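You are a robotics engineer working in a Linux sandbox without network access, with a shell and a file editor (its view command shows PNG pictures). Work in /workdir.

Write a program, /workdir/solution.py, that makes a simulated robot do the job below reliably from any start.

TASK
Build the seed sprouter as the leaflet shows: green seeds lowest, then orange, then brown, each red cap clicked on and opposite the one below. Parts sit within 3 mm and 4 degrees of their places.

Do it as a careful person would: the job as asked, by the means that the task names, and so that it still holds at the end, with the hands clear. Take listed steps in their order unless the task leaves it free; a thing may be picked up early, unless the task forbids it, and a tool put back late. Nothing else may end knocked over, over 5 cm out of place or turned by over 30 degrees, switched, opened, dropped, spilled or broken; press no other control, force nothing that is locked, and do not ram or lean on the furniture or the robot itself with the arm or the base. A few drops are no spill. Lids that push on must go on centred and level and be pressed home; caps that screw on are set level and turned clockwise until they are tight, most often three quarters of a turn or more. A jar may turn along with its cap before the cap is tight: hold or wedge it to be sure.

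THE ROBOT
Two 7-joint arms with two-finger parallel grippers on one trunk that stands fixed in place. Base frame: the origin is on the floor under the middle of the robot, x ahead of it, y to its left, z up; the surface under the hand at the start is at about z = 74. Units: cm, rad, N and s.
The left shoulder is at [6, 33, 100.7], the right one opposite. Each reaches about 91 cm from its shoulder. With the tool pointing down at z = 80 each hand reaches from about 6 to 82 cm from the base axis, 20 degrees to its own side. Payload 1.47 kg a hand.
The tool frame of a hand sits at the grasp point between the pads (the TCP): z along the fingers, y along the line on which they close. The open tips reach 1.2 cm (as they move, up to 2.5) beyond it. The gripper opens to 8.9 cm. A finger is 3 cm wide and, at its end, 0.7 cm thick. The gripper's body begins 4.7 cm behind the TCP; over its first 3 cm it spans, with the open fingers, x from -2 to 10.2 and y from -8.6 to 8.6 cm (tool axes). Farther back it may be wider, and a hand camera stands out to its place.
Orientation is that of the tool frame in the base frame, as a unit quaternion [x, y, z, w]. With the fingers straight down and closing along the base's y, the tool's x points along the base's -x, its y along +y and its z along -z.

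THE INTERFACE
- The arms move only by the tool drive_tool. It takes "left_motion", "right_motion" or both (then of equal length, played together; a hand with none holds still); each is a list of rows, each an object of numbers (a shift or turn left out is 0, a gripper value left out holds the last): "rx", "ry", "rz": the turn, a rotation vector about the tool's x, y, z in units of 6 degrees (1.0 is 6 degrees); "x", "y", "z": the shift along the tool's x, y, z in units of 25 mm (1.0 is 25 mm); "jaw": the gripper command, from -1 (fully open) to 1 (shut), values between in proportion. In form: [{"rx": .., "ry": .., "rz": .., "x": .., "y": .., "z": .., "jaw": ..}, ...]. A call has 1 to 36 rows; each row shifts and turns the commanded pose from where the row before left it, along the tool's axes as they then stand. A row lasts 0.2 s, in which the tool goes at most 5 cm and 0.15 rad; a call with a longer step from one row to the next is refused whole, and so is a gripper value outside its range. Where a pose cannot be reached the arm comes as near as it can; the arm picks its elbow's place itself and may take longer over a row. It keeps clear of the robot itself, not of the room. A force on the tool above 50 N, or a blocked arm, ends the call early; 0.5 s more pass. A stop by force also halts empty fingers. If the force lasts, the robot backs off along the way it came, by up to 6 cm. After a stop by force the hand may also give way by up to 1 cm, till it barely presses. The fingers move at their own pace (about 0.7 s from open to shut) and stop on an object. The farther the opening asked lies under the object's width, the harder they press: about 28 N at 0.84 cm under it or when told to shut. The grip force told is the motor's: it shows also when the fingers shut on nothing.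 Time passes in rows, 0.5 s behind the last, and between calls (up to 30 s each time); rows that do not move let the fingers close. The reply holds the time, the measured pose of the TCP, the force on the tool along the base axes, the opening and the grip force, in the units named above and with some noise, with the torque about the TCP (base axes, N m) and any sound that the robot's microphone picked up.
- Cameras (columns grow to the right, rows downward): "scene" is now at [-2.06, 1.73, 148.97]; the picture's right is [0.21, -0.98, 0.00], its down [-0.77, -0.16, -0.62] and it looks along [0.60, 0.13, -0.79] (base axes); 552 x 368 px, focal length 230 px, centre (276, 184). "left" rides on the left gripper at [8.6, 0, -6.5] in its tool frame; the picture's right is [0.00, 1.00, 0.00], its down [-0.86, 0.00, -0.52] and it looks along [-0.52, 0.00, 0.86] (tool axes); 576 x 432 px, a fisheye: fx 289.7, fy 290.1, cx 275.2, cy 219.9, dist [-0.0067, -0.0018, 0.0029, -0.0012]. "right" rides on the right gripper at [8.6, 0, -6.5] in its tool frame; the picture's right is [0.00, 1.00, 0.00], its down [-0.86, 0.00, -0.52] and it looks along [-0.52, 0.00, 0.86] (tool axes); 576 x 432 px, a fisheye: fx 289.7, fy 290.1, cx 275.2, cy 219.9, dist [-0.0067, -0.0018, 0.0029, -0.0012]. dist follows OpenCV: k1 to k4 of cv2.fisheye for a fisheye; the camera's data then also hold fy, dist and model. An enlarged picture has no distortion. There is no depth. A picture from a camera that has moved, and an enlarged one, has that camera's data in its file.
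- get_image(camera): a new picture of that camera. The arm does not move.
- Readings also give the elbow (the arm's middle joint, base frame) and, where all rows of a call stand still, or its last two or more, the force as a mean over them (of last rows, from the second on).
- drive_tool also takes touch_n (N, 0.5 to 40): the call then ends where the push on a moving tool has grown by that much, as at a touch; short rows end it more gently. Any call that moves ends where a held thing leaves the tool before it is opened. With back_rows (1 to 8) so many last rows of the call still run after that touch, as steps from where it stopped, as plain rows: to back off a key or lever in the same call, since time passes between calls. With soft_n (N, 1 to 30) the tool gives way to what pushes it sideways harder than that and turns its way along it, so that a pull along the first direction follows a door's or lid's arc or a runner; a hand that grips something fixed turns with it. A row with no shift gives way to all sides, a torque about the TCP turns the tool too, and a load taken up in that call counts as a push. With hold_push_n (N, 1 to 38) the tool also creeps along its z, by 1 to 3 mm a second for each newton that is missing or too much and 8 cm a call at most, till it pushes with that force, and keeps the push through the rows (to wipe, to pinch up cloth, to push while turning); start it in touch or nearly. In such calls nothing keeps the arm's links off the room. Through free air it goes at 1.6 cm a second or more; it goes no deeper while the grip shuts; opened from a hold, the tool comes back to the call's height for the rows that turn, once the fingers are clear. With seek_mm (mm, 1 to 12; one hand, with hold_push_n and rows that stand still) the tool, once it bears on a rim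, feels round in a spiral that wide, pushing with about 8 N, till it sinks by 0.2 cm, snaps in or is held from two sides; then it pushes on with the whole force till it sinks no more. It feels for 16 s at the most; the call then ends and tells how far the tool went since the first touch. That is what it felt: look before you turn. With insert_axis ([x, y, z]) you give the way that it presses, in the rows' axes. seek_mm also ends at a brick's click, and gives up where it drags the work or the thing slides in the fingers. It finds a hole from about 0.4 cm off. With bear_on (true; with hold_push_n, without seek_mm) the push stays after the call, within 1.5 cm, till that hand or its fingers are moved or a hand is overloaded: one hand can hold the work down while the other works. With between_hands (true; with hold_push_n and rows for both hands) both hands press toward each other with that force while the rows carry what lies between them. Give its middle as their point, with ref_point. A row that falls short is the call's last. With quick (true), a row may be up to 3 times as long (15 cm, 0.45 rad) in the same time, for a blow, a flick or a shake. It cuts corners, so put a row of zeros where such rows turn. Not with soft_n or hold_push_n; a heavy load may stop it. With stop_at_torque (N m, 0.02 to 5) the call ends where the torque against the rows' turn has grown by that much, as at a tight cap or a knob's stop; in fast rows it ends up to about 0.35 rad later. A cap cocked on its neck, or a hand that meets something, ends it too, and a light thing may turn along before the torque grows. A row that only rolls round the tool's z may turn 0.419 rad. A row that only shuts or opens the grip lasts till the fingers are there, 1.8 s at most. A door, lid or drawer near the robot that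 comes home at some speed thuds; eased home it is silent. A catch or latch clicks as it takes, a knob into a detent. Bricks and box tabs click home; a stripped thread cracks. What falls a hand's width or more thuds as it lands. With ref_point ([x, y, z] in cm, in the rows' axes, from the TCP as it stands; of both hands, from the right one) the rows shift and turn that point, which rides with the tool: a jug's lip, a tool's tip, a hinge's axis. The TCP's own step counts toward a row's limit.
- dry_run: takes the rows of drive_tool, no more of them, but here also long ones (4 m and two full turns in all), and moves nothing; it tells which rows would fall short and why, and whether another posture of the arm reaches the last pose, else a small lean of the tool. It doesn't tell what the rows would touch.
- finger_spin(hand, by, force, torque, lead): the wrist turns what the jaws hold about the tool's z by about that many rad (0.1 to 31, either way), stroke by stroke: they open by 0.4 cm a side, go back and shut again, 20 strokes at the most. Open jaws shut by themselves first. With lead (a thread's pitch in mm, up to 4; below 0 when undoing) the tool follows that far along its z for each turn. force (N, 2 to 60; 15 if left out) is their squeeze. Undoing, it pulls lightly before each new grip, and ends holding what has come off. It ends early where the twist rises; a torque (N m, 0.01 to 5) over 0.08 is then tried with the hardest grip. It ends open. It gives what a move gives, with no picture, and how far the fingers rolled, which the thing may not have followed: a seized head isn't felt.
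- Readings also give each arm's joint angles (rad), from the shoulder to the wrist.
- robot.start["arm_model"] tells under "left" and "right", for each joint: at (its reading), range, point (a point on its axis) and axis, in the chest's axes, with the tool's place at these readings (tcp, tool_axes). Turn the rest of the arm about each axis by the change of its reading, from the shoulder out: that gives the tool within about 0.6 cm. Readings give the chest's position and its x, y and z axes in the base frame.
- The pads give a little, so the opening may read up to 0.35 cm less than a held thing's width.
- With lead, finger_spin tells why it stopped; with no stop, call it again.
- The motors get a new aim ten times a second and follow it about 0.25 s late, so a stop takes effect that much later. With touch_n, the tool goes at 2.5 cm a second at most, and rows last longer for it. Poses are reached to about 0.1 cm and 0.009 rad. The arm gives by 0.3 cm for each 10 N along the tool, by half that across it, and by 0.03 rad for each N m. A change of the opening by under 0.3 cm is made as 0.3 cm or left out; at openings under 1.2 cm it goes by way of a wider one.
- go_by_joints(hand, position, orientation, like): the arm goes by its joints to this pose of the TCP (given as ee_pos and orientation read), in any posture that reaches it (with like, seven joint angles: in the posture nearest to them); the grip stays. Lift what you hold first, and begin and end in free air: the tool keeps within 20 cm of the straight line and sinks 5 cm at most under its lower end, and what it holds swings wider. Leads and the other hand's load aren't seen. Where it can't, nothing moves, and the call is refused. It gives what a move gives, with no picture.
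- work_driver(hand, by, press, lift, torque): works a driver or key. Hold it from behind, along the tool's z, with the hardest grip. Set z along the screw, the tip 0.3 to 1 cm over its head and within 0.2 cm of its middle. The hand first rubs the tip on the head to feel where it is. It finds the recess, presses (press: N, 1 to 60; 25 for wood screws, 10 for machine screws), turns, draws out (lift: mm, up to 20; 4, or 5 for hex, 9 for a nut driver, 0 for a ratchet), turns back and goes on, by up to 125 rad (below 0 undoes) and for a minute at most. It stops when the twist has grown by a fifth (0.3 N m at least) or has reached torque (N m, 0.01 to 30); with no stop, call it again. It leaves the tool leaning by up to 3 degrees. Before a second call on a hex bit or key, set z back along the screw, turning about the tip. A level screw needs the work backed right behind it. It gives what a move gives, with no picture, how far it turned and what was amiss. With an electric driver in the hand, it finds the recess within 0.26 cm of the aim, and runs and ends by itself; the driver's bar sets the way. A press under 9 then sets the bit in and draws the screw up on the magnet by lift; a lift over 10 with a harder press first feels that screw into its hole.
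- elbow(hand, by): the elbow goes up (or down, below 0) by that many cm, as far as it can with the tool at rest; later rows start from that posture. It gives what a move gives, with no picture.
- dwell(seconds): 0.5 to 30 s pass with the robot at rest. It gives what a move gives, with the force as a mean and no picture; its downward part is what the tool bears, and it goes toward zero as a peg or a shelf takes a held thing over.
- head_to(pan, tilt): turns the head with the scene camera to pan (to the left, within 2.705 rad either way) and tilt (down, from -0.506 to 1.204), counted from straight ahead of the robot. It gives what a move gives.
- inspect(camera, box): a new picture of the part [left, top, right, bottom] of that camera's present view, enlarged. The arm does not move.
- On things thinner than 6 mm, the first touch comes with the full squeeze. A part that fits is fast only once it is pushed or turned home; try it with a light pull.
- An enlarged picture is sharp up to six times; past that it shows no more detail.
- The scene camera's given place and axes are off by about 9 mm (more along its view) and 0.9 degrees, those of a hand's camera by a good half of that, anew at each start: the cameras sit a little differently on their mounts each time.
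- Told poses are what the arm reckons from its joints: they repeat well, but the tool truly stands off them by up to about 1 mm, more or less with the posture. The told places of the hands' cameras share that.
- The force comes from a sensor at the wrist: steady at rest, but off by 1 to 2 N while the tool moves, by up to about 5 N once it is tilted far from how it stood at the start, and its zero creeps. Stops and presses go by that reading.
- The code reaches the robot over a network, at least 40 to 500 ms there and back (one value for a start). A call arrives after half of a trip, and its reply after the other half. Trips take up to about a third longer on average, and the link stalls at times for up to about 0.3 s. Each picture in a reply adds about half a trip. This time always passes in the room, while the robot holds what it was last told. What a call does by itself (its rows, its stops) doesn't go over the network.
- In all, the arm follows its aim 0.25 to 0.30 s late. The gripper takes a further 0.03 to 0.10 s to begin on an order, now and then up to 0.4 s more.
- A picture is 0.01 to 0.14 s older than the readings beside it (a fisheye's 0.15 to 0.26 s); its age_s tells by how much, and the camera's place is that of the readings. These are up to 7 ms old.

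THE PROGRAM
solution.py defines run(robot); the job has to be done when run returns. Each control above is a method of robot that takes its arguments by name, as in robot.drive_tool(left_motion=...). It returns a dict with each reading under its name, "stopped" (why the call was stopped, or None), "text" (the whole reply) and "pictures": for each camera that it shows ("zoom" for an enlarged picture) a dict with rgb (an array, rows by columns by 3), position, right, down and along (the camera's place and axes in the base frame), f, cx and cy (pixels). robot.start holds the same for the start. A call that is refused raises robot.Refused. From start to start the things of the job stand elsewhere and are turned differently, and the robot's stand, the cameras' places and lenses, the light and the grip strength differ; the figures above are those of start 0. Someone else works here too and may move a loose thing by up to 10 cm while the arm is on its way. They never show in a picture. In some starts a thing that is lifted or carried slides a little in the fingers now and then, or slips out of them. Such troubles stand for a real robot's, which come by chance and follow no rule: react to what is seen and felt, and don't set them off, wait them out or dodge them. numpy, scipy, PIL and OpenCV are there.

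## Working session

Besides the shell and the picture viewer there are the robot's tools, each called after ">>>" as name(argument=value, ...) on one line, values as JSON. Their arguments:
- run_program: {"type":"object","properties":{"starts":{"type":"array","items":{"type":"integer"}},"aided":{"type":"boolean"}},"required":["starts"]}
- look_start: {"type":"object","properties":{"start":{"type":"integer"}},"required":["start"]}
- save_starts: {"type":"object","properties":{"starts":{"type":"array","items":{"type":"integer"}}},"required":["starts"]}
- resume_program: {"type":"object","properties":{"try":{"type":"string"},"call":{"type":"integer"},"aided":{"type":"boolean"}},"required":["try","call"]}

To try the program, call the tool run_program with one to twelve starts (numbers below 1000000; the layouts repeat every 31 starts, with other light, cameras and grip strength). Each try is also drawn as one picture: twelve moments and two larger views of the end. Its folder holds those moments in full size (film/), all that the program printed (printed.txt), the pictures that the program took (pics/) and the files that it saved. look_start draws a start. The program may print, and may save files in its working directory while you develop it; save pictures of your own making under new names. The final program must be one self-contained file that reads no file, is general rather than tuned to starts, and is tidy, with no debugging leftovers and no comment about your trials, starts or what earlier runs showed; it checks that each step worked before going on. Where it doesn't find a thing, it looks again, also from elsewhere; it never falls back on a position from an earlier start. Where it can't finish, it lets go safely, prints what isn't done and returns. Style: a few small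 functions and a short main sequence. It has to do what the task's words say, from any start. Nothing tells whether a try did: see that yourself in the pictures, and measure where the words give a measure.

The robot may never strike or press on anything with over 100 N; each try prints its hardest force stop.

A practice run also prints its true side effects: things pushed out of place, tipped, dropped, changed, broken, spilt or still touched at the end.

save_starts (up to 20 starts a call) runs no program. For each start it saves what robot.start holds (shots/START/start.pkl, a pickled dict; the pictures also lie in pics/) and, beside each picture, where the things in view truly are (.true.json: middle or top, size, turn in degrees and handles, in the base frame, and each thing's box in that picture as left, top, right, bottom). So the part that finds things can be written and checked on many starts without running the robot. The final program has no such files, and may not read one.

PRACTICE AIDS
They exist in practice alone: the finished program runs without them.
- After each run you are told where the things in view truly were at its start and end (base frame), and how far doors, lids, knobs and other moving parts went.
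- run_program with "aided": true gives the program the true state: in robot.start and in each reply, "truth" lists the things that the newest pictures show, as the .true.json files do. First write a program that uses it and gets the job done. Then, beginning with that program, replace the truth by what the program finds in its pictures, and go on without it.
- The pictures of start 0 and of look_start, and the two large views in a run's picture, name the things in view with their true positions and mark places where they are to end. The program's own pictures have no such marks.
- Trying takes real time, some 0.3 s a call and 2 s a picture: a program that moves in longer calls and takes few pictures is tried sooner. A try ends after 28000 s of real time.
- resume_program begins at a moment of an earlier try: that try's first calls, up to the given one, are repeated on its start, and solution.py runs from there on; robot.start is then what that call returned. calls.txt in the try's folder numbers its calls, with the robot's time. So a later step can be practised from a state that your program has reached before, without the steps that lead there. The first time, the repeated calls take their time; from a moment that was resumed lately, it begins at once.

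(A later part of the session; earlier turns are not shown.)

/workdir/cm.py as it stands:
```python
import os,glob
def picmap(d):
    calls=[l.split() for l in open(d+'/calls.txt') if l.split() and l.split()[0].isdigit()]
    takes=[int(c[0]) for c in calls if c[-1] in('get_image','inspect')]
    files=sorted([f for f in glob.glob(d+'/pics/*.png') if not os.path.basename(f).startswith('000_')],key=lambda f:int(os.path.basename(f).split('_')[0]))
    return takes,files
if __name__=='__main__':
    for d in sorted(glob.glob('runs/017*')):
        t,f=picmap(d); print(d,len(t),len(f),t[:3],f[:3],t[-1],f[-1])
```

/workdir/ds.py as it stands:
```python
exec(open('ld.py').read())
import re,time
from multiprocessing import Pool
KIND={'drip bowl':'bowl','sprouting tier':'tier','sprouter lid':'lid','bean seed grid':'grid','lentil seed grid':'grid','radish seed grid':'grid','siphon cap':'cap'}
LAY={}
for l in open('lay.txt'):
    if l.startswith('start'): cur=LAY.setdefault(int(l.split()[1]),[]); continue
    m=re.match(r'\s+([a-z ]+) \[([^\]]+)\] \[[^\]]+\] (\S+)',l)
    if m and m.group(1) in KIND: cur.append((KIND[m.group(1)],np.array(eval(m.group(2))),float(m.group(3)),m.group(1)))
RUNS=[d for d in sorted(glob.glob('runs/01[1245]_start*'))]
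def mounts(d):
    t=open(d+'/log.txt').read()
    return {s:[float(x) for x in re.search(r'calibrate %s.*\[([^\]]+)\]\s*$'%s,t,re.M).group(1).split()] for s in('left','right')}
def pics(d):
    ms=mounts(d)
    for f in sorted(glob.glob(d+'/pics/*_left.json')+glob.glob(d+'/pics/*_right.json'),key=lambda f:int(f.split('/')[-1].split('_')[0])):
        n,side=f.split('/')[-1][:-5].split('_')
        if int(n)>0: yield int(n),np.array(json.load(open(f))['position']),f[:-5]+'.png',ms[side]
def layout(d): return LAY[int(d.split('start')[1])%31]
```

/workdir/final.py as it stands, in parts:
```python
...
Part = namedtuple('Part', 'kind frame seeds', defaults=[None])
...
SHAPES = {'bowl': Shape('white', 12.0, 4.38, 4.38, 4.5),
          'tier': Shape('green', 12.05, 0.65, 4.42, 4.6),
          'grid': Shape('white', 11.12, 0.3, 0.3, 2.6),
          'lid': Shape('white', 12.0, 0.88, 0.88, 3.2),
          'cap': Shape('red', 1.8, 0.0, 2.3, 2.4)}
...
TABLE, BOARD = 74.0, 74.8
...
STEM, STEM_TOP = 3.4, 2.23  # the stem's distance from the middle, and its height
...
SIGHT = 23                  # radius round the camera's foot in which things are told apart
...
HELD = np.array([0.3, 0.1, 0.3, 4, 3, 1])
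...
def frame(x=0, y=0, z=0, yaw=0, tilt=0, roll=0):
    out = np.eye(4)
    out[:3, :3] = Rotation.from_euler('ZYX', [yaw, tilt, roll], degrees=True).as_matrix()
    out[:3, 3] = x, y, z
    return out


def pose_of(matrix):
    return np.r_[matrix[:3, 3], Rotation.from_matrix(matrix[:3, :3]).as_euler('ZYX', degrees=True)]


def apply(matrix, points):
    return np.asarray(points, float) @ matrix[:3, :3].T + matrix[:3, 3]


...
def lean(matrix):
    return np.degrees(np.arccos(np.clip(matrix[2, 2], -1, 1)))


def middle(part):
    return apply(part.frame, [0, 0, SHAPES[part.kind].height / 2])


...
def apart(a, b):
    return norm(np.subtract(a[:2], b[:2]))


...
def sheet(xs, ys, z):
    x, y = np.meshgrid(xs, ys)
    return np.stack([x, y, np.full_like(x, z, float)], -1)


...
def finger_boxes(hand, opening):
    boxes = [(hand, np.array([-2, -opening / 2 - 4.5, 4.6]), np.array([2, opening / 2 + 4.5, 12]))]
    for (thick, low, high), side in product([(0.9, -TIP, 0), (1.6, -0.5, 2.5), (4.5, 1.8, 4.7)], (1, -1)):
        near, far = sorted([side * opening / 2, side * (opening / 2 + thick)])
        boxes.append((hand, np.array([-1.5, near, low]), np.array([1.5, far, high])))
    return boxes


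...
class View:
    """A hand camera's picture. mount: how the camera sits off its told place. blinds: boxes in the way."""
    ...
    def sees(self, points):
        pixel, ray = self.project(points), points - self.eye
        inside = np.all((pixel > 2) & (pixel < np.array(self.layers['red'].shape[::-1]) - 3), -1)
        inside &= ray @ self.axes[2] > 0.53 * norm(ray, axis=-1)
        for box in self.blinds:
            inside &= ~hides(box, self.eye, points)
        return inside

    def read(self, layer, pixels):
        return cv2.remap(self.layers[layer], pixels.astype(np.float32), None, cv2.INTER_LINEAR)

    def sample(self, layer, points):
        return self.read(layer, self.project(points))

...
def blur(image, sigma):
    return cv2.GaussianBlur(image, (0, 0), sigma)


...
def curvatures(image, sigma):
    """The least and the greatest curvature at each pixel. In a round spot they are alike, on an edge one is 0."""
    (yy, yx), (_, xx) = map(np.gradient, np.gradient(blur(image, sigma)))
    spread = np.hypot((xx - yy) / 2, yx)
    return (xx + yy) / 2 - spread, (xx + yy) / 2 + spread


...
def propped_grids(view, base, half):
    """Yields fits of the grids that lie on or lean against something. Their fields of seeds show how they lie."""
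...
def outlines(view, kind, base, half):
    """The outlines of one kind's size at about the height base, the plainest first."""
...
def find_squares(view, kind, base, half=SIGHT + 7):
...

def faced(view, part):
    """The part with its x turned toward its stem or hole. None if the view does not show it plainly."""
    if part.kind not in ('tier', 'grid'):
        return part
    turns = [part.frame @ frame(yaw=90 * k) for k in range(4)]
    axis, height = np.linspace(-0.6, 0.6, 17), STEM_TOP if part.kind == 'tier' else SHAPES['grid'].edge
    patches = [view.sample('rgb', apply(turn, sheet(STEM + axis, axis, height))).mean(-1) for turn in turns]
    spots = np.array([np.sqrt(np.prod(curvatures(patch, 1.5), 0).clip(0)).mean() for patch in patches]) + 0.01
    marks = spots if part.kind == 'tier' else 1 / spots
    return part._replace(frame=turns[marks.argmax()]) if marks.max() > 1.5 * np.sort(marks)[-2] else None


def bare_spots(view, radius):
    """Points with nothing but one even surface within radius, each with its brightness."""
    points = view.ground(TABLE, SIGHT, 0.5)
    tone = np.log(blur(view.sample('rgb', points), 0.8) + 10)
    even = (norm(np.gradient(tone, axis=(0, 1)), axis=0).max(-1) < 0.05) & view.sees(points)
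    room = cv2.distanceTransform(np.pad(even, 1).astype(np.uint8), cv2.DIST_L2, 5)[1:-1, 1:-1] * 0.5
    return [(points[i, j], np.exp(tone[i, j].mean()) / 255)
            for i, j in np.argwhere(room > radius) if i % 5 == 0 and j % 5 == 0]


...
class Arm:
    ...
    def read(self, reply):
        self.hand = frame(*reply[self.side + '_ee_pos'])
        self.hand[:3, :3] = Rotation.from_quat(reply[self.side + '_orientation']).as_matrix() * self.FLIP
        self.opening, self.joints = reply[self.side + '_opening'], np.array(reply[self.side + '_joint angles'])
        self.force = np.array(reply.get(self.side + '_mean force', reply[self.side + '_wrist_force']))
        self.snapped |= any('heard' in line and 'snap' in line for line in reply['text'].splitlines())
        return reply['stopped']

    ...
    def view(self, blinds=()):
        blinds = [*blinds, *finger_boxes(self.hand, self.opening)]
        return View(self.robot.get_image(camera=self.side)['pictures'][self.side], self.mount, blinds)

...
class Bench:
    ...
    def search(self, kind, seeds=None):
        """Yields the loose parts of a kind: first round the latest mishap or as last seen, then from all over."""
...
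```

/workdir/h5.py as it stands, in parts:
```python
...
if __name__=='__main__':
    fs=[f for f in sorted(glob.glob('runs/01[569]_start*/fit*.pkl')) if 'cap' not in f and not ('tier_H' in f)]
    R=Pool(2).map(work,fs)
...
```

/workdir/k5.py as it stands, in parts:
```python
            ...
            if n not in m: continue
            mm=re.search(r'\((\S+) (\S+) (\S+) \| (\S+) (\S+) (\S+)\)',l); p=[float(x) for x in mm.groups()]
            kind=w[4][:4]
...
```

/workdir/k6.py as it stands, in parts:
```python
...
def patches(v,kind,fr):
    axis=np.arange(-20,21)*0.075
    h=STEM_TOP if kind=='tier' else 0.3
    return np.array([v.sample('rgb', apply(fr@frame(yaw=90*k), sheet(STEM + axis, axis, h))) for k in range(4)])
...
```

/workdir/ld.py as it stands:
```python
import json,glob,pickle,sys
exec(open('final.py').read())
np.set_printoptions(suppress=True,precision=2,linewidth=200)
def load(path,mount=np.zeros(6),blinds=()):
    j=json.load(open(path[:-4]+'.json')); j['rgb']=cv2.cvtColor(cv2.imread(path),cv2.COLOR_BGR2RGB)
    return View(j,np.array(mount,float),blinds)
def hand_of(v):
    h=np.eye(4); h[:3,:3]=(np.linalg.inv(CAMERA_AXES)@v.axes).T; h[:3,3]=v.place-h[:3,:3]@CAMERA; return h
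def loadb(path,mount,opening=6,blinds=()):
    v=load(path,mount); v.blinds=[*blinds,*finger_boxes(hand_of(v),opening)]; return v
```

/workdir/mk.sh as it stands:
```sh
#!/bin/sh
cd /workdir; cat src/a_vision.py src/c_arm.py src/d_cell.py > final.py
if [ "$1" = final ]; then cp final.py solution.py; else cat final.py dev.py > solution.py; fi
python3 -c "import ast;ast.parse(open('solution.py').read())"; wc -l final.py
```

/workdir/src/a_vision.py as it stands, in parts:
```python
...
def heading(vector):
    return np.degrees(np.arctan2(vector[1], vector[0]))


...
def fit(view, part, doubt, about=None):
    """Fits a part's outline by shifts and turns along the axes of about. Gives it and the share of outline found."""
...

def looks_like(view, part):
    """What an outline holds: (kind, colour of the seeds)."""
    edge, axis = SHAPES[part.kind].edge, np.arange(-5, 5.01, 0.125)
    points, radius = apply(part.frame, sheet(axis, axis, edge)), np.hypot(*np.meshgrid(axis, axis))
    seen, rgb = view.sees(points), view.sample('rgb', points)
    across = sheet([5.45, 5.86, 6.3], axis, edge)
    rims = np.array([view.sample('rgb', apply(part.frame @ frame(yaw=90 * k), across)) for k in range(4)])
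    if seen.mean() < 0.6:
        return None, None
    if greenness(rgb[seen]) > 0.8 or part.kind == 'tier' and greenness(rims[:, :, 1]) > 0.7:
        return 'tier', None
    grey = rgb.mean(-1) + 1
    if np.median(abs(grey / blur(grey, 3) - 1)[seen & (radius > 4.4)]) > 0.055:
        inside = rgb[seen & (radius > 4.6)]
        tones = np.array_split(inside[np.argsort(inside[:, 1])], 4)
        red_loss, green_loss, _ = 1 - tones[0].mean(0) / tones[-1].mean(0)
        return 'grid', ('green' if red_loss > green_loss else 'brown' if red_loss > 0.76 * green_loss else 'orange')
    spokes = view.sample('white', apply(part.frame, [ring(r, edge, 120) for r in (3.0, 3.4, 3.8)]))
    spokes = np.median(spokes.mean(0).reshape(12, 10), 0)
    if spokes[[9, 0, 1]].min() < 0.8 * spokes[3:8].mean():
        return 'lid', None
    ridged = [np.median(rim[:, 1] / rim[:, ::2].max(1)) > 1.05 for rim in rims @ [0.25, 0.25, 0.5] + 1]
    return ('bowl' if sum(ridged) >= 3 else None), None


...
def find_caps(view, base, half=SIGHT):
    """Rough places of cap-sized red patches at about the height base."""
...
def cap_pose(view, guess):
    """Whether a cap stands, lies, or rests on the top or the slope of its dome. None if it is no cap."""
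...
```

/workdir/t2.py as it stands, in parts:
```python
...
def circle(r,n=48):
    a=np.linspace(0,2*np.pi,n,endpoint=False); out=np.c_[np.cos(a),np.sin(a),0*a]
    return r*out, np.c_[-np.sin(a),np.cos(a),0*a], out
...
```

View /workdir/b.png

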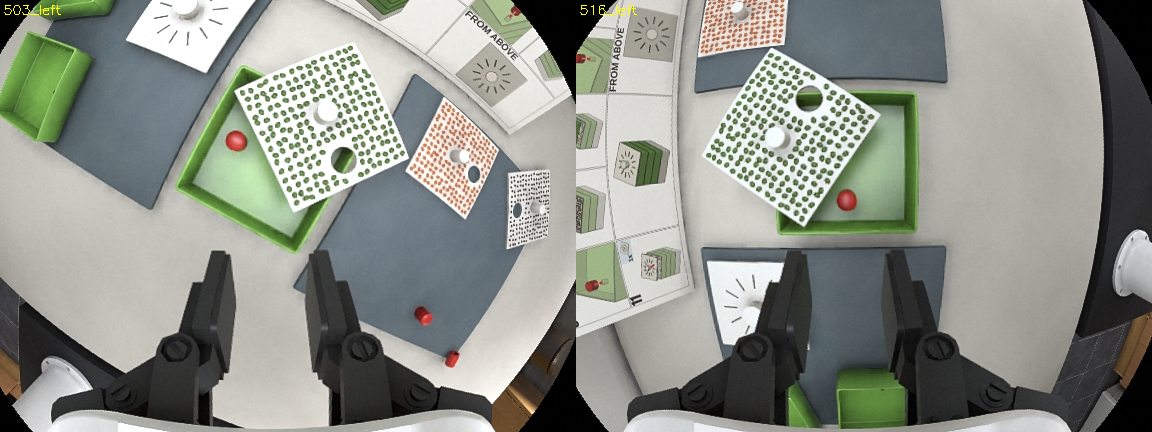

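```bash
cd /workdir; python3 - <<'EOF'
p='src/a_vision.py'; s=open(p).read()
old=s[s.index("def faced(view, part):"):s.index("def bare_spots(")]
new='''def stem_marks(patches):
    """How much each patch of a tier looks like its stem: light and dark spots on an even floor."""
    return np.array([np.sqrt(np.prod(curvatures(patch.mean(-1), 1.5), 0).clip(0)).mean() for patch in patches]) + 0.01


def hole_marks(patches):
    """How much each patch of a grid looks like its hole: unlike the others in colour, and free of dark seeds."""
    colours = patches.mean((1, 2))
    seeds = np.array([curvatures(patch.mean(-1), 1.5)[0].clip(0).mean() for patch in patches])
    return (norm(colours - np.median(colours, 0), axis=1) + 5) / (seeds + 0.05)


def faced(view, part):
    """The part with its x turned toward its stem or hole. None if the view does not show it plainly."""
    if part.kind not in ('tier', 'grid'):
        return part
    turns = [part.frame @ frame(yaw=90 * k) for k in range(4)]
    marker, height, half = (stem_marks, STEM_TOP, 8) if part.kind == 'tier' else (hole_marks, SHAPES['grid'].edge, 10)
    axis = np.arange(-half, half + 1) * 0.075
    points = np.array([apply(turn, sheet(STEM + axis, axis, height)) for turn in turns])
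    marks = marker(np.array([view.sample('rgb', patch) for patch in points]))
    plain = view.sees(points[:, half, half]).all() and marks.max() > 1.5 * np.sort(marks)[-2]
    return part._replace(frame=turns[marks.argmax()]) if plain else None


'''
s=s.replace(old,new); open(p,'w').write(s)
EOF
./mk.sh; awk 'length>120' final.py
cat > k10.py <<'EOF'
exec(open('ds.py').read())
from cm import picmap
import sys
items=[]
for d in sorted(glob.glob('runs/02[23]*'))+sorted(glob.glob('runs/01[6]*')):
    t,f=picmap(d); m=dict(zip(t,f)); ms=mounts(d)
    for l in open(d+'/log.txt'):
        w=l.split()
        if len(w)>4 and w[1]=='<' and w[2] in('study','inspect') and w[4][:3] in('gri','tie','lid','bow') and int(w[0]) in m:
            n=int(w[0]); p=[float(x) for x in re.search(r'\((\S+) (\S+) (\S+) \| (\S+) (\S+) (\S+)\)',l).groups()]
            nm=w[4].split('(')[0].split(':'); kind=nm[0]
            items.append((m[n],ms['left' if 'left' in m[n] else 'right'],w[2],Part(kind,frame(*p)@frame(z=-SHAPES[kind].height/2),(nm+[None])[1])))
def work(a):
    f,m,how,P=a; res=[]
    j=json.load(open(f[:-4]+'.json')); rgb=cv2.cvtColor(cv2.imread(f),cv2.COLOR_BGR2RGB).astype(np.float32); rng=np.random.default_rng(0)
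    for gain,bl,no in ((1.3,0.5,1),(0.65,0.5,3)):
        j['rgb']=(blur(rgb*gain,bl)+rng.normal(0,1,rgb.shape)*no).clip(0,255).astype(np.uint8)
        v=View(j,np.array(m,float)); v.blinds=finger_boxes(hand_of(v),3)
        if how=='study': base,half=(TABLE if P.kind=='bowl' else BOARD),SIGHT+7
        else: base,half=P.frame[2,3],(15 if P.kind=='grid' else 19)
        fs=[q for q in find_squares(v,P.kind,base,half) if apart(middle(q),middle(P))<3]
        if not fs: res.append('MISS'); continue
        q=fs[0]; fq=faced(v,q); e=middle(q)-middle(P); r=[]
        if q.seeds!=P.seeds: r.append(f'SEEDS {P.seeds}->{q.seeds}')
        if fq is None: r.append('UNFACED')
        elif P.kind in('tier','grid') and fq.frame[:,0]@P.frame[:,0]<0.9 and not (how=='inspect' and int(f[5:8])<18): r.append('WRONGFACE')
        if abs(e[:2]).max()>0.12 or abs(e[2])>0.15 or abs(lean(q.frame)-lean(P.frame))>1.2: r.append(f'err{e.round(2)} lean {lean(q.frame):.1f}/{lean(P.frame):.1f}')
        res.append(' '.join(r))
    return f'{f[5:-4]} {how} {P.kind} {res}' if any(res) else None
if __name__=='__main__':
    print(len(items))
    for r in Pool(2).imap(work,items):
        if r: print(r.replace('/pics',''),flush=True)
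EOF
OMP_NUM_THREADS=1 python3 k10.py > k10.txt 2>&1; wc -l k10.txt; head -70 k10.txt
```

```text
1148 final.py
14 k10.txt
493
022_start107/070_left study bowl ['err[0.02 0.   0.16] lean 0.5/0.1', '']
022_start107/447_left study grid ['err[ 0.   -0.    0.27] lean 0.4/0.3', '']
022_start107/492_left inspect lid ['err[-0.    0.01  0.21] lean 0.4/0.1', '']
022_start99/484_right study grid ['SEEDS brown->orange', '']
023_start127/470_left study grid ['SEEDS brown->orange err[-0.   -0.    0.21] lean 0.3/0.1', '']
023_start131/411_right study grid ['MISS', '']
023_start133/552_left inspect lid ['err[0.03 0.01 0.16] lean 0.4/0.3', '']
023_start139/467_left study grid ['err[0.   0.   0.15] lean 0.1/0.1', '']
023_start139/595_right study grid ['SEEDS brown->orange', '']
023_start139/641_left inspect lid ['err[0.01 0.   0.16] lean 0.2/0.1', '']
016_start38/631_left inspect grid ['SEEDS brown->green', '']
016_start38/655_left inspect lid ['err[ 0.   -0.01  0.24] lean 0.2/0.7', '']
016_start9/556_left inspect lid ['err[0.01 0.01 0.16] lean 0.3/0.2', '']
```

```bash
cd /workdir; cat > k11.py <<'EOF'
exec(open('ds.py').read())
D=[x for x in pickle.load(open('k5.pkl','rb')) if x[2]=='grid' and x[3]=='study']
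for n in ('519',):
    f='runs/024_start19/pics/'+n+'_left.png'; v=loadb(f,np.zeros(6),3)
    for g in find_squares(v,'grid',BOARD): D.append((f,np.zeros(6),'grid','study','grid:brown',g.frame))
rng=np.random.default_rng(0); out=[]
for f,m,kind,how,name,fr in D:
    j=json.load(open(f[:-4]+'.json')); rgb=cv2.cvtColor(cv2.imread(f),cv2.COLOR_BGR2RGB).astype(np.float32); R=[]
    for gain,bl,no in ((1,0,0),(1.3,0.5,1),(1.5,0.5,1),(0.65,0.5,3)):
        x=rgb*gain
        if bl: x=blur(x,bl)
        j['rgb']=(x+rng.normal(0,1,x.shape)*no).clip(0,255).astype(np.uint8)
        v=View.__new__(View); v.picture,v.mount,v.blinds=j,np.array(m,float),[]
        v.axes=np.array([j['right'],j['down'],j['along']],float); v.place=np.array(j['position'],float); v.layers={'rgb':j['rgb'].astype(np.float32)}
        axis=np.arange(-5,5.01,0.125); radius=np.hypot(*np.meshgrid(axis,axis))
        R.append(v.sample('rgb',apply(fr,sheet(axis,axis,0.3)))[radius>4.6])
    out.append((f,name[5:],R))
pickle.dump(out,open('k11.pkl','wb'))
EOF
python3 k11.py; cat > k12.py <<'EOF'
import pickle,numpy as np,cv2
D=pickle.load(open('k11.pkl','rb'))
def feat(x,n):
    t=np.array_split(x[np.argsort(x[:,1])],n); return 1-t[0].mean(0)/t[-1].mean(0), t[-1].mean(0)
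im=np.full((520,1560,3),255,np.uint8); col={'green':(0,160,0),'orange':(0,140,255),'brown':(30,30,90)}
for i,n in enumerate((4,10,25)):
    for f,name,R in D:
        for a,x in enumerate(R):
            l,w=feat(x,n); cv2.circle(im,(int(20+i*520+l[1]*550),int(480-l[0]*550)),3 if a==0 else 1,col[name],-1)
    cv2.line(im,(20+i*520,480),(20+i*520+495,int(480-0.76*495)),(200,200,200)); cv2.line(im,(20+i*520,480),(20+i*520+480,0),(200,200,200));cv2.line(im,(20+i*520,480),(20+i*520+480,480),(200,200,200))
    for name in col:
        print(n,name,*[np.percentile([(lambda l:l[0]/l[1])(feat(R[a],n)[0]) for f,nm,R in D if nm==name],[0,50,100]).round(2) for a in range(4)])
cv2.imwrite('a.png',im)
print(feat(D[-1][2][0],4),feat(D[-1][2][0],25))
EOF
python3 k12.py
```

```text
4 green [1.07 1.08 1.15] [0.99 1.08 1.3 ] [0.99 1.08 1.49] [1.06 1.08 1.15]
4 orange [0.5  0.56 0.64] [0.04 0.54 0.65] [0.   0.39 0.61] [0.49 0.55 0.65]
4 brown [0.86 0.93 0.97] [0.55 0.93 1.09] [0.35 0.88 1.12] [0.84 0.92 0.96]
10 green [1.06 1.08 1.15] [1.02 1.07 1.28] [1.02 1.08 1.43] [1.05 1.07 1.13]
10 orange [0.5  0.57 0.68] [0.06 0.55 0.68] [0.   0.41 0.64] [0.5  0.56 0.68]
10 brown [0.86 0.93 0.97] [0.63 0.93 1.04] [0.37 0.89 1.09] [0.84 0.92 0.96]
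25 green [1.06 1.07 1.14] [1.02 1.07 1.26] [1.03 1.08 1.39] [1.04 1.06 1.12]
25 orange [0.51 0.6  0.71] [0.09 0.57 0.73] [0.   0.44 0.68] [0.5  0.57 0.71]
25 brown [0.87 0.94 0.97] [0.7  0.93 1.03] [0.45 0.89 1.06] [0.84 0.92 0.96]
(array([0.25746745, 0.30071735, 0.31984925], dtype=float32), array([253.93283, 250.88986, 242.39325], dtype=float32)) (array([0.3845262 , 0.4399076 , 0.47049737], dtype=float32), array([255.     , 255.     , 250.25981], dtype=float32))
```

View /workdir/a.png

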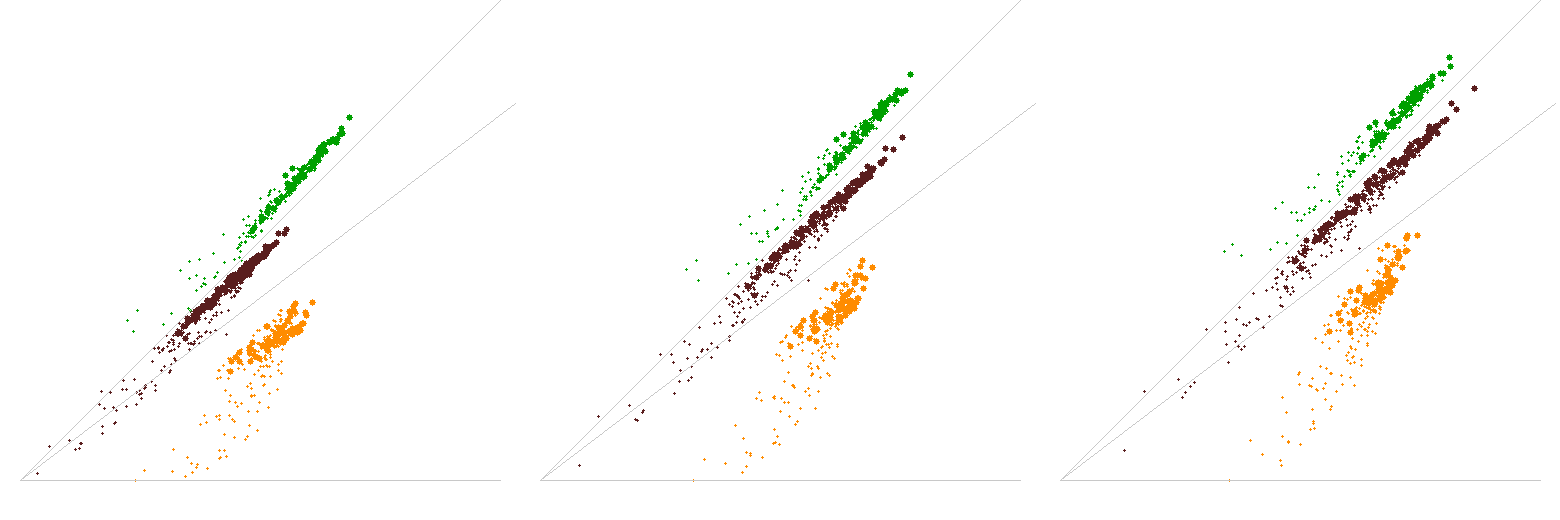

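```bash
cd /workdir; cat > k13.py <<'EOF'
import pickle,numpy as np
D=pickle.load(open('k11.pkl','rb'))
def feat(x,n):
    t=np.array_split(x[np.argsort(x[:,1])],n); return 1-t[0].mean(0)/t[-1].mean(0)
for n in (6,10,16):
  for lab,w in (('g-r',(-1,1,0)),('b-g',(0,-1,1)),('r+b-2g',(1,-2,1)),('2r+b-3g',(2,-3,1))):
    for name in ('green','brown','orange'):
        print(n,lab,name.ljust(7),*[np.percentile([feat(R[a],n)@w for f,nm,R in D if nm==name],[0,50,100]).round(3) for a in range(4)])
EOF
python3 k13.py | grep '^10'; python3 k13.py | grep -e '^6 g-r' -e '^16 g-r'
```

```text
10 g-r green   [-0.079 -0.047 -0.036] [-0.101 -0.042 -0.007] [-0.115 -0.041 -0.008] [-0.069 -0.041 -0.026]
10 g-r brown   [0.013 0.034 0.057] [-0.009  0.036  0.082] [-0.009  0.048  0.124] [0.015 0.038 0.059]
10 g-r orange  [0.183 0.229 0.259] [0.171 0.236 0.351] [0.196 0.285 0.371] [0.176 0.226 0.265]
10 b-g green   [0.087 0.122 0.145] [0.082 0.125 0.184] [0.091 0.152 0.211] [0.077 0.112 0.134]
10 b-g brown   [-0.005  0.024  0.044] [-0.003  0.028  0.087] [-0.024  0.039  0.101] [-0.012  0.016  0.036]
10 b-g orange  [0.086 0.122 0.152] [0.08  0.12  0.191] [0.081 0.135 0.225] [0.072 0.109 0.135]
10 r+b-2g green   [0.131 0.17  0.224] [0.121 0.171 0.285] [0.121 0.199 0.326] [0.109 0.152 0.202]
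10 r+b-2g brown   [-0.042 -0.009  0.011] [-0.044 -0.009  0.032] [-0.079 -0.007  0.04 ] [-0.05  -0.021 -0.005]
10 r+b-2g orange  [-0.123 -0.11  -0.083] [-0.189 -0.115 -0.08 ] [-0.223 -0.147 -0.054] [-0.141 -0.119 -0.085]
10 2r+b-3g green   [0.168 0.216 0.303] [0.136 0.211 0.386] [0.144 0.239 0.442] [0.135 0.192 0.271]
10 2r+b-3g brown   [-0.079 -0.042 -0.013] [-0.121 -0.04   0.042] [-0.204 -0.053  0.042] [-0.099 -0.057 -0.023]
10 2r+b-3g orange  [-0.379 -0.339 -0.27 ] [-0.526 -0.349 -0.259] [-0.592 -0.44  -0.301] [-0.397 -0.345 -0.268]
6 g-r green   [-0.077 -0.045 -0.034] [-0.096 -0.041 -0.003] [-0.108 -0.039 -0.003] [-0.068 -0.041 -0.026]
6 g-r brown   [0.012 0.03  0.051] [-0.011  0.032  0.08 ] [-0.008  0.043  0.119] [0.013 0.034 0.052]
6 g-r orange  [0.181 0.221 0.253] [0.17  0.227 0.331] [0.186 0.27  0.362] [0.173 0.216 0.25 ]
16 g-r green   [-0.079 -0.047 -0.037] [-0.102 -0.043 -0.01 ] [-0.118 -0.042 -0.011] [-0.067 -0.039 -0.022]
16 g-r brown   [0.014 0.036 0.061] [-0.008  0.038  0.083] [-0.009  0.05   0.125] [0.018 0.04  0.062]
16 g-r orange  [0.177 0.231 0.259] [0.165 0.241 0.36 ] [0.195 0.288 0.372] [0.175 0.23  0.271]
```

```bash
cd /workdir; python3 - <<'EOF'
p='src/a_vision.py'; s=open(p).read()
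old=s[s.index("        inside = rgb[seen & (radius > 4.6)]"):s.index("    spokes = view.sample('white'")]
s=s.replace(old,"        return 'grid', seed_colour(rgb[seen & (radius > 4.6)])\n")
s=s.replace('''def looks_like(view, part):''','''def seed_colour(pixels):
    """Names the seeds among pixels of a grid by the share of each colour that they take from its white."""
    tones = np.array_split(pixels[np.argsort(pixels[:, 1])], 10)
    red, green, blue = 1 - tones[0].mean(0) / tones[-1].mean(0)
    return 'green' if red + blue - 2 * green > 0.075 else 'orange' if green - red > 0.135 else 'brown'


def looks_like(view, part):''')
open(p,'w').write(s)
EOF
./mk.sh; cat > k14.py <<'EOF'
exec(open('ds.py').read())
from cm import picmap
items=[]
for d in sorted(glob.glob('runs/02[23]*')):
    t,f=picmap(d); m=dict(zip(t,f)); ms=mounts(d)
    for l in open(d+'/log.txt'):
        w=l.split()
        if len(w)>4 and w[1]=='<' and w[2] in('study','inspect') and w[4][:3]=='cap' and int(w[0]) in m and int(w[0])-1 in m:
            n=int(w[0]); p=[float(x) for x in re.search(r'\((\S+) (\S+) (\S+) \| (\S+) (\S+) (\S+)\)',l).groups()]
            items.append(('cap',m[n-1],m[n],ms['left' if 'left' in m[n-1] else 'right'],w[2],p))
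    for f in sorted(glob.glob(d+'/fit*.pkl')): items.append(('fit',f))
def alter(rgb,gain,bl,no): return (blur(rgb.astype(np.float32)*gain,bl)+np.random.default_rng(0).normal(0,1,rgb.shape)*no).clip(0,255).astype(np.uint8)
C=((1.3,0.5,1),(0.65,0.5,3))
def work(a):
    res=[]
    if a[0]=='cap':
        _,f,z,m,how,p=a; v0,z0=load(f,m),load(z,m)
        for c in C:
            v=View(dict(v0.picture,rgb=alter(v0.picture['rgb'],*c)),v0.mount); zz=View(dict(z0.picture,rgb=alter(z0.picture['rgb'],*c)),v0.mount)
            hs=[h for h in find_caps(v,TABLE+0.4 if how=='study' else p[2]-1.2) if apart(middle(h),p)<1.5]
            if not hs: res.append('MISS'); continue
            q=cap_pose(zz,hs[0])
            if q is None: res.append('NOPOSE'); continue
            e=middle(q)-p[:3]; dl=lean(q.frame)-p[4]; dh=(heading(q.frame[:,2])-p[3]+180)%360-180
            res.append(f'err{e.round(2)} lean {lean(q.frame):.0f}/{p[4]} dh {dh:.0f}' if abs(e[:2]).max()>0.15 or abs(dl)>6 or (45<p[4]<135 and abs(dh)>8) else '')
        return f'{z[5:-4]} {how} {res}' if any(res) else None
    pic,mount,blinds,part,doubt,about=pickle.load(open(a[1],'rb')); part=Part(*part)
    q0,s0=fit(View(pic,mount,blinds),part,doubt,about)
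    if s0<0.55: return
    for c in C:
        q,s=fit(View(dict(pic,rgb=alter(pic['rgb'],*c)),mount,blinds),part,doubt,about); e=middle(q)-middle(q0)
        res.append(f'err{e.round(2)} share {s:.2f}/{s0:.2f}' if abs(e[:2]).max()>0.1 or abs(e[2])>0.2 or s<0.5 else '')
    return f'{a[1][5:-4]} {res}' if any(res) else None
if __name__=='__main__':
    print(len(items))
    for r in Pool(2).imap(work,items):
        if r: print(r.replace('/pics',''),flush=True)
EOF
OMP_NUM_THREADS=1 python3 k14.py > k14.txt 2>&1; wc -l k14.txt; head -70 k14.txt
```

```text
1152 final.py
56 k14.txt
1223
022_start101/fit0064_tier_K ['err[-0.52  0.    0.01] share 0.71/0.66', 'err[0.16 0.04 0.  ] share 0.37/0.66']
022_start101/fit0181_tier_K ['', 'err[-0.03 -0.01 -0.02] share 0.31/0.85']
022_start102/fit0064_tier_K ['err[0.14 0.05 0.02] share 0.78/0.68', 'err[0.05 0.04 0.02] share 0.41/0.68']
022_start102/fit0071_tier_H ['', 'err[ 0.16  0.01 -0.03] share 0.00/0.58']
022_start102/fit0184_tier_K ['err[-0.63 -0.02  0.01] share 0.64/0.59', 'err[ 0.13  0.01 -0.02] share 0.38/0.59']
022_start102/fit0191_tier_H ['', 'err[ 0.43 -0.07 -0.15] share 0.00/0.59']
022_start102/fit0310_tier_K ['', 'err[ 0.07  0.08 -0.01] share 0.31/0.68']
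022_start102/fit0317_tier_H ['', 'err[ 0.13  0.32 -0.19] share 0.00/0.55']
022_start103/fit0198_tier_K ['', 'err[-0.02 -0.03 -0.02] share 0.45/0.77']
022_start105/fit0071_tier_H ['', 'err[0.01 0.02 0.  ] share 0.45/0.55']
022_start105/fit0216_tier_H ['', 'err[-0.01  0.   -0.  ] share 0.30/0.55']
022_start106/fit0064_tier_K ['', 'err[ 0.03 -0.01 -0.01] share 0.31/0.83']
022_start106/fit0182_tier_K ['', 'err[-0.    0.06  0.05] share 0.27/0.72']
022_start106/fit0189_tier_H ['', 'err[0.01 0.01 0.01] share 0.41/0.60']
022_start106/fit0281_grid_H ['err[-0.01  0.12  0.  ] share 0.69/0.76', '']
022_start106/fit0297_tier_K ['', 'err[ 0.01  0.01 -0.01] share 0.43/0.99']
022_start106/fit0304_tier_H ['', 'err[ 0.03 -0.03  0.02] share 0.36/0.61']
022_start108/fit0163_grid_H ['err[0.21 0.16 0.23] share 0.51/0.71', '']
022_start108/fit0194_tier_K ['err[0.01 0.1  0.02] share 0.88/0.72', 'err[-0.   -0.11 -0.04] share 0.45/0.72']
022_start108/fit0201_tier_H ['', 'err[-0.01  0.02 -0.02] share 0.34/0.56']
022_start108/fit0330_grid_H ['err[-0.02  0.14 -0.  ] share 0.65/0.74', '']
022_start93/fit0064_tier_K ['', 'err[-0.02 -0.03 -0.01] share 0.49/0.86']
022_start93/fit0210_tier_K ['err[-0.45 -0.06  0.01] share 0.72/0.72', '']
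022_start93/fit0371_tier_K ['', 'err[ 0.04  0.   -0.  ] share 0.46/0.89']
022_start95/fit0064_tier_K ['', 'err[0.03 0.   0.  ] share 0.49/0.88']
022_start95/fit0207_tier_K ['', 'err[ 0.   -0.03 -0.  ] share 0.43/0.80']
022_start97/fit0263_tier_K ['', 'err[-0.02  0.03 -0.02] share 0.44/0.71']
022_start97/fit0411_tier_H ['', 'err[-0.03  0.02 -0.03] share 0.37/0.59']
023_start125/fit0057_tier_K ['', 'err[0.08 0.   0.03] share 0.26/0.72']
023_start125/fit0117_cap_H ['', 'err[ 0.16 -0.08  0.16] share 0.53/0.58']
023_start125/fit0173_tier_K ['', 'err[-0.    0.01 -0.02] share 0.38/0.70']
023_start125/fit0306_tier_K ['err[-0.66  0.01  0.01] share 0.71/0.67', 'err[ 0.04  0.   -0.  ] share 0.35/0.67']
023_start126/fit0063_tier_K ['', 'err[-0.02 -0.02 -0.04] share 0.42/0.72']
023_start126/fit0205_tier_K ['', 'err[ 0.   -0.02 -0.01] share 0.35/0.72']
023_start126/fit0212_tier_H ['', 'err[ 0.07 -0.13  0.01] share 0.00/0.59']
023_start127/fit0059_tier_K ['', 'err[-0.1   0.01 -0.05] share 0.42/0.98']
023_start127/fit0066_tier_H ['', 'err[ 0.26  0.08 -0.1 ] share 0.00/0.55']
023_start127/fit0175_tier_K ['', 'err[-0.05 -0.02  0.01] share 0.47/0.78']
023_start129/fit0095_tier_H ['', 'err[ 0.07 -0.01 -0.06] share 0.32/0.77']
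023_start129/fit0258_tier_H ['', 'err[ 0.01  0.01 -0.01] share 0.29/0.59']
023_start129/fit0265_tier_H ['', 'err[-0.01  0.01 -0.01] share 0.28/0.59']
023_start129/fit0452_tier_H ['', 'err[0.02 0.01 0.  ] share 0.30/0.55']
023_start131/fit0189_tier_H ['', 'err[0.   0.01 0.01] share 0.44/0.56']
023_start131/fit0305_tier_H ['', 'err[ 0.    0.01 -0.03] share 0.41/0.59']
023_start133/fit0187_tier_K ['err[-0.3   0.    0.01] share 0.59/0.72', '']
023_start135/fit0066_tier_H ['', 'err[ 0.   -0.01 -0.  ] share 0.41/0.56']
023_start135/fit0322_tier_H ['', 'err[0.   0.03 0.02] share 0.42/0.55']
023_start136/fit0321_tier_K ['', 'err[-0.01  0.01 -0.01] share 0.47/0.97']
023_start137/fit0189_tier_K ['', 'err[ 0.    0.03 -0.  ] share 0.45/0.72']
023_start137/fit0196_tier_H ['', 'err[ 0.05 -0.03 -0.05] share 0.23/0.55']
023_start137/fit0312_tier_K ['', 'err[-0.02 -0.06 -0.07] share 0.42/0.80']
023_start137/fit0443_grid_H ['', 'err[0.01 0.13 0.01] share 0.81/0.91']
023_start139/fit0450_tier_H ['', 'err[-0.01 -0.01 -0.01] share 0.49/0.58']
023_start97/fit0231_tier_K ['', 'err[0.01 0.04 0.03] share 0.40/0.71']
023_start97/fit0335_tier_H ['', 'err[-0.01  0.02 -0.03] share 0.44/0.59']
```

```bash
cd /workdir; cat > k15.py <<'EOF'
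exec(open('ld.py').read())
import re
from cm import picmap
rows=[]
for d in sorted(glob.glob('runs/01[2-9]*')+glob.glob('runs/02[2-4]*')):
    t,f=picmap(d); fs=[x for x in f if 'left' in x][:7]
    if len(fs)<7: continue
    G=[];N=[];B=[]
    for x in fs:
        im=cv2.imread(x)[...,::-1].astype(np.float32); c=blur(im,1.5)
        g=(2*c[...,1]-c[...,0]-c[...,2])/6; m=(c[...,1]>1.25*c[...,[0,2]].max(-1))&(c[...,1]>25)
        if m.sum()>500: G.append(np.median(g[m]))
        B.append(np.percentile(c[40:300,100:470,1],90))
        r=(im-blur(im,1))[40:300,100:470]; N.append(np.median(abs(2*r[...,1]-r[...,0]-r[...,2]))/6*1.48)
    try: L=open(d+'/log.txt').read()
    except: L=''
    K=[float(x) for x in re.findall(r'KNOWN tier.*share (\S+)',L)]
    H={}
    for n,s in re.findall(r'(\d+) +fit HELD tier.*share (\S+)',L): H[n]=max(H.get(n,0),float(s))
    rows.append((round(float(np.mean(G)),1),round(float(np.mean(B))),round(float(np.mean(N)),2),d[5:],min(K,default=0),min(H.values(),default=0)))
rows.sort(); print(len(rows))
for r in rows[:10]+rows[len(rows)//2:len(rows)//2+1]+rows[-4:]: print(r)
print(sorted(rows,key=lambda r:-r[2])[:5]); print(np.percentile([r[1] for r in rows],[0,5,50,95,100]), np.percentile([r[2] for r in rows],[0,5,50,95,100]))
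EOF
python3 k15.py
```

```text
79
(10.2, 147, 0.15, '016_start33', 0.58, 0.6)
(10.3, 149, 0.24, '018_start41', 0.57, 0.92)
(10.3, 150, 0.24, '017_start41', 0.41, 0.55)
(10.6, 137, 0.21, '015_start14', 0.61, 0.64)
(10.6, 137, 0.21, '017_start14', 0.9, 0.66)
(10.6, 137, 0.21, '018_start14', 0.9, 0.73)
(10.6, 138, 0.21, '016_start14', 0.87, 0.73)
(10.8, 154, 0.2, '024_start22', 0, 0)
(10.9, 142, 0.15, '015_start12', 0.72, 0.65)
(10.9, 143, 0.15, '014_start12', 0.63, 0.51)
(13.2, 186, 0.17, '019_start64', 0.28, 0.79)
(16.3, 219, 0.15, '019_start63', 0.83, 0.93)
(17.7, 236, 0.21, '017_start39', 0.97, 0.82)
(17.7, 236, 0.21, '018_start39', 0.97, 0.83)
(19.5, 232, 0.17, '024_start19', 0, 0)
[(13.8, 191, 0.36, '022_start97', 0.71, 0.82), (14.0, 194, 0.36, '023_start97', 0.71, 0.83), (15.7, 210, 0.35, '014_start7', 0.67, 0.94), (13.1, 183, 0.34, '019_start62', 0.65, 0.76), (11.2, 156, 0.33, '019_start67', 0.7, 0.79)]
[137.  141.6 176.  219.3 236. ] [0.14 0.14 0.19 0.33 0.36]
```

```bash
cd /workdir; cat > k16.py <<'EOF'
import numpy as np,re
T={97:'64.3,12.2;64.4,12.2;64.4,12.2;64.3,12.3;64.3,12.2',125:'58.1,28.1;58.2,28.1;58.2,28.2;58.2,28.1;58.2,28.1',126:'63.9,17.9;64.0,17.8;64.0,17.9;64.0,17.9;64.0,17.9',
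127:'57.6,27.6;57.6,27.6;57.5,27.7;57.5,27.7;57.4,27.7',129:'63.1,27.7;63.1,27.8;63.1,27.8;63.0,27.8;63.0,27.8',131:'64.2,18.4;64.2,18.4;64.2,18.5;64.2,18.4;64.3,18.3',
133:'54.3,22.8;54.3,22.8;54.4,22.9;54.3,22.9;54.2,22.9',135:'54.6,27.0;54.7,26.9;54.7,27.0;54.8,26.9;54.7,26.9',136:'57.5,12.9;57.6,12.9;57.6,12.9;57.6,13.0;57.5,13.0',
137:'59.4,16.9;59.5,16.9;59.5,17.0;59.4,17.0;59.4,17.0',138:'59.2,8.5;59.2,8.5;59.3,8.6;59.3,8.6;59.3,8.7',139:'56.4,17.9;56.4,17.9;56.5,18.0;56.5,18.0;56.4,18.0'}
R=lambda a:np.array([[np.cos(np.radians(a)),np.sin(np.radians(a))],[-np.sin(np.radians(a)),np.cos(np.radians(a))]])
rows=[]
for s,t in T.items():
    P=np.array([[float(x) for x in p.split(',')] for p in t.split(';')]); D=np.diff(P,axis=0)
    L=open(f'runs/023_start{s}/log.txt').read(); k=0
    for seg in L.split('> install ')[1:]:
        if seg[:3] in('tie','lid'):
            m=re.findall(r'plan = left grip\[([^\]]+)\] goal\[([^\]]+)\]',seg)[-1]; g,go=[np.array(x.split(),float) for x in m]
            wall=np.degrees(np.arctan2(g[1],g[0]))
            rows.append((k,*D[k],*R(go[3])@D[k],*R(go[3]+g[3])@D[k],*R(go[3]+wall)@D[k])); k+=1
r=np.array(rows); np.set_printoptions(precision=3,suppress=True)
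print('world, seat, hand, wall')
for name,m in(('tiers',r[:,0]<3),('t1',r[:,0]==0),('t2',r[:,0]==1),('t3',r[:,0]==2),('lid',r[:,0]==3)): print(name,r[m,1:].mean(0),r[m,1:].std(0))
EOF
python3 k16.py; grep -A12 "^start 0" lay.txt | head -14
```

```text
world, seat, hand, wall
tiers [ 0.014  0.019  0.003  0.015 -0.007 -0.016  0.005 -0.018] [0.063 0.066 0.067 0.064 0.071 0.06  0.062 0.069]
t1 [ 0.05  -0.008  0.031  0.043 -0.051  0.006 -0.007 -0.018] [0.05  0.049 0.046 0.051 0.051 0.047 0.047 0.07 ]
t2 [ 0.017  0.075 -0.004  0.003  0.014 -0.053  0.036 -0.003] [0.055 0.043 0.086 0.058 0.069 0.056 0.068 0.07 ]
t3 [-0.025 -0.008 -0.017 -0.001  0.015 -0.001 -0.014 -0.034] [0.06  0.064 0.052 0.073 0.069 0.057 0.055 0.063]
lid [-0.033 -0.008 -0.05  -0.013  0.033  0.011 -0.014 -0.013] [0.062 0.049 0.048 0.051 0.064 0.047 0.068 0.051]
start 0 [40.52, 22.4, 104.04] [43.87, -14.75, 102.78] [-0.02, -0.0, 100.71] [0.211, 0.904] [0.0, 1.0, 0.0, 0.001] [-0.001, 1.0, 0.0, 0.0]
    bean seed grid [46.8, 1.7, 76.1] [11.1, 11.1, 2.6] 28.0 0 [74.8, 77.4]
    drip bowl [64.2, 18.5, 76.2] [12.0, 12.0, 4.5] -92.0 0 [74.0, 78.5]
    lentil seed grid [66.2, -0.4, 76.1] [11.1, 11.1, 2.6] 163.0 0 [74.8, 77.4]
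    radish seed grid [74.4, -14.8, 76.1] [11.1, 11.1, 2.6] 87.0 0 [74.8, 77.4]
    seed board [61.0, -6.5, 74.4] [30.0, 30.0, 0.8] -90.0 0 [74.0, 74.8]
    siphon cap [41.0, -16.6, 74.9] [1.8, 1.8, 2.4] -98.0 89 [73.6, 76.1]
    siphon cap [48.2, -10.8, 75.7] [1.8, 1.8, 2.4] 66.0 90 [74.8, 76.6]
    siphon cap [60.9, -10.1, 75.7] [1.8, 1.8, 2.4] 48.0 90 [74.8, 76.6]
    sprouter lid [67.5, 38.4, 76.4] [12.0, 12.0, 3.2] -83.0 0 [74.8, 78.0]
    sprouting tier [49.0, 35.1, 77.1] [12.0, 12.0, 4.6] 124.0 0 [74.8, 79.4]
    sprouting tier [50.3, 51.8, 77.1] [12.0, 12.0, 4.6] -83.0 0 [74.8, 79.4]
    sprouting tier [64.4, 52.0, 77.1] [12.0, 12.0, 4.6] 3.0 0 [74.8, 79.4]
```

```bash
cd /workdir; cat > k17.py <<'EOF'
exec(open('ld.py').read())
from cm import picmap
t,f=picmap('runs/024_start19')
for n,x in zip(t,f):
    if n<460 or 'left' not in x: continue
    v=loadb(x,np.zeros(6),3)
    if apart(v.eye,(57,9.3))>3.5 or v.eye[2]<113: continue
    o=outlines(v,'grid',86.6,15); pg=list(propped_grids(v,86.6,15))
    tex=[]
    for part in o[:1]:
        axis=np.arange(-5,5.01,0.125); radius=np.hypot(*np.meshgrid(axis,axis)); grey=v.sample('rgb',apply(part.frame,sheet(axis,axis,0.3))).mean(-1)+1
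        tex=[np.median(abs(grey/blur(grey,3)-1)[radius>4.4]).round(3),looks_like(v,part),pose_of(part.frame).round(1),faced(v,part) and round(heading(faced(v,part).frame[:,0]))]
    print(x[-12:],len(o),[round(s,2) for _,s in pg],*tex)
EOF
python3 k17.py
```

```text
516_left.png 1 [] 0.008 ('tier', None) [57.6 10.1 86.1 86.2 -0.7  0.3] -94
540_left.png 1 [] 0.071 ('grid', 'brown') [57.5  9.9 86.3 86.3 -0.  -0.3] -94
605_left.png 1 [] 0.083 ('grid', 'brown') [56.8  9.9 86.2 86.4 -0.3  0.1] -94
608_left.png 1 [] 0.083 ('grid', 'brown') [57.1  9.7 86.2 86.3  0.2 -0.3] -94
611_left.png 1 [] 0.075 ('grid', 'brown') [57.   9.9 86.3 86.3 -0.1 -0.3] -94
677_left.png 0 []
730_left.png 1 [] 0.087 ('grid', 'brown') [57.   8.3 86.9 86.3  0.3 -0.5] -94
785_left.png 0 []
814_left.png 1 [] 0.08 ('grid', 'brown') [57.2  9.8 86.3 86.7 -0.1 -0.1] -93
817_left.png 1 [] 0.067 ('grid', 'brown') [56.9  9.9 86.3 86.8 -0.1 -0. ] -93
821_left.png 1 [] 0.081 ('grid', 'brown') [57.3  9.6 86.2 86.7  0.1 -0.5] -93
824_left.png 1 [] 0.065 ('grid', 'brown') [57.2  9.9 86.3 86.7 -0.  -0.2] -93
885_left.png 1 [] 0.066 ('grid', 'brown') [57.  10.  86.3 87.3 -0.2  0.2] -93
888_left.png 1 [] 0.08 ('grid', 'brown') [57.4  9.8 86.2 87.4  0.1 -0.2] -93
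891_left.png 1 [] 0.075 ('grid', 'brown') [57.4 10.  86.3 87.4 -0.3 -0.3] -93
894_left.png 1 [] 0.084 ('grid', 'brown') [57.1 10.  86.2 87.3 -0.3  0.2] -93
897_left.png 1 [] 0.082 ('grid', 'brown') [57.4  9.8 86.2 87.4 -0.1 -0.2] -93
900_left.png 1 [] 0.065 ('grid', 'brown') [57.3 10.  86.3 87.4 -0.  -0.3] -93
951_left.png 1 [np.float64(0.99)] 0.055 (None, None) [57.4  9.4 90.3  0.8 -0.1 -0.2] -89
003_left.png 1 [np.float64(0.98)] 0.057 ('grid', 'brown') [57.7  9.3 90.3  0.8 -0.2 -1.1] -89
006_left.png 1 [np.float64(0.99)] 0.048 (None, None) [57.6  9.4 90.4  0.8 -0.7 -0.8] -89
059_left.png 1 [np.float64(0.99)] 0.044 (None, None) [57.4  9.4 90.4  0.9  0.  -0.6] -89
115_left.png 1 [np.float64(0.99)] 0.056 ('grid', 'brown') [57.7  9.2 90.4  0.8 -0.7 -1.2] -89
```

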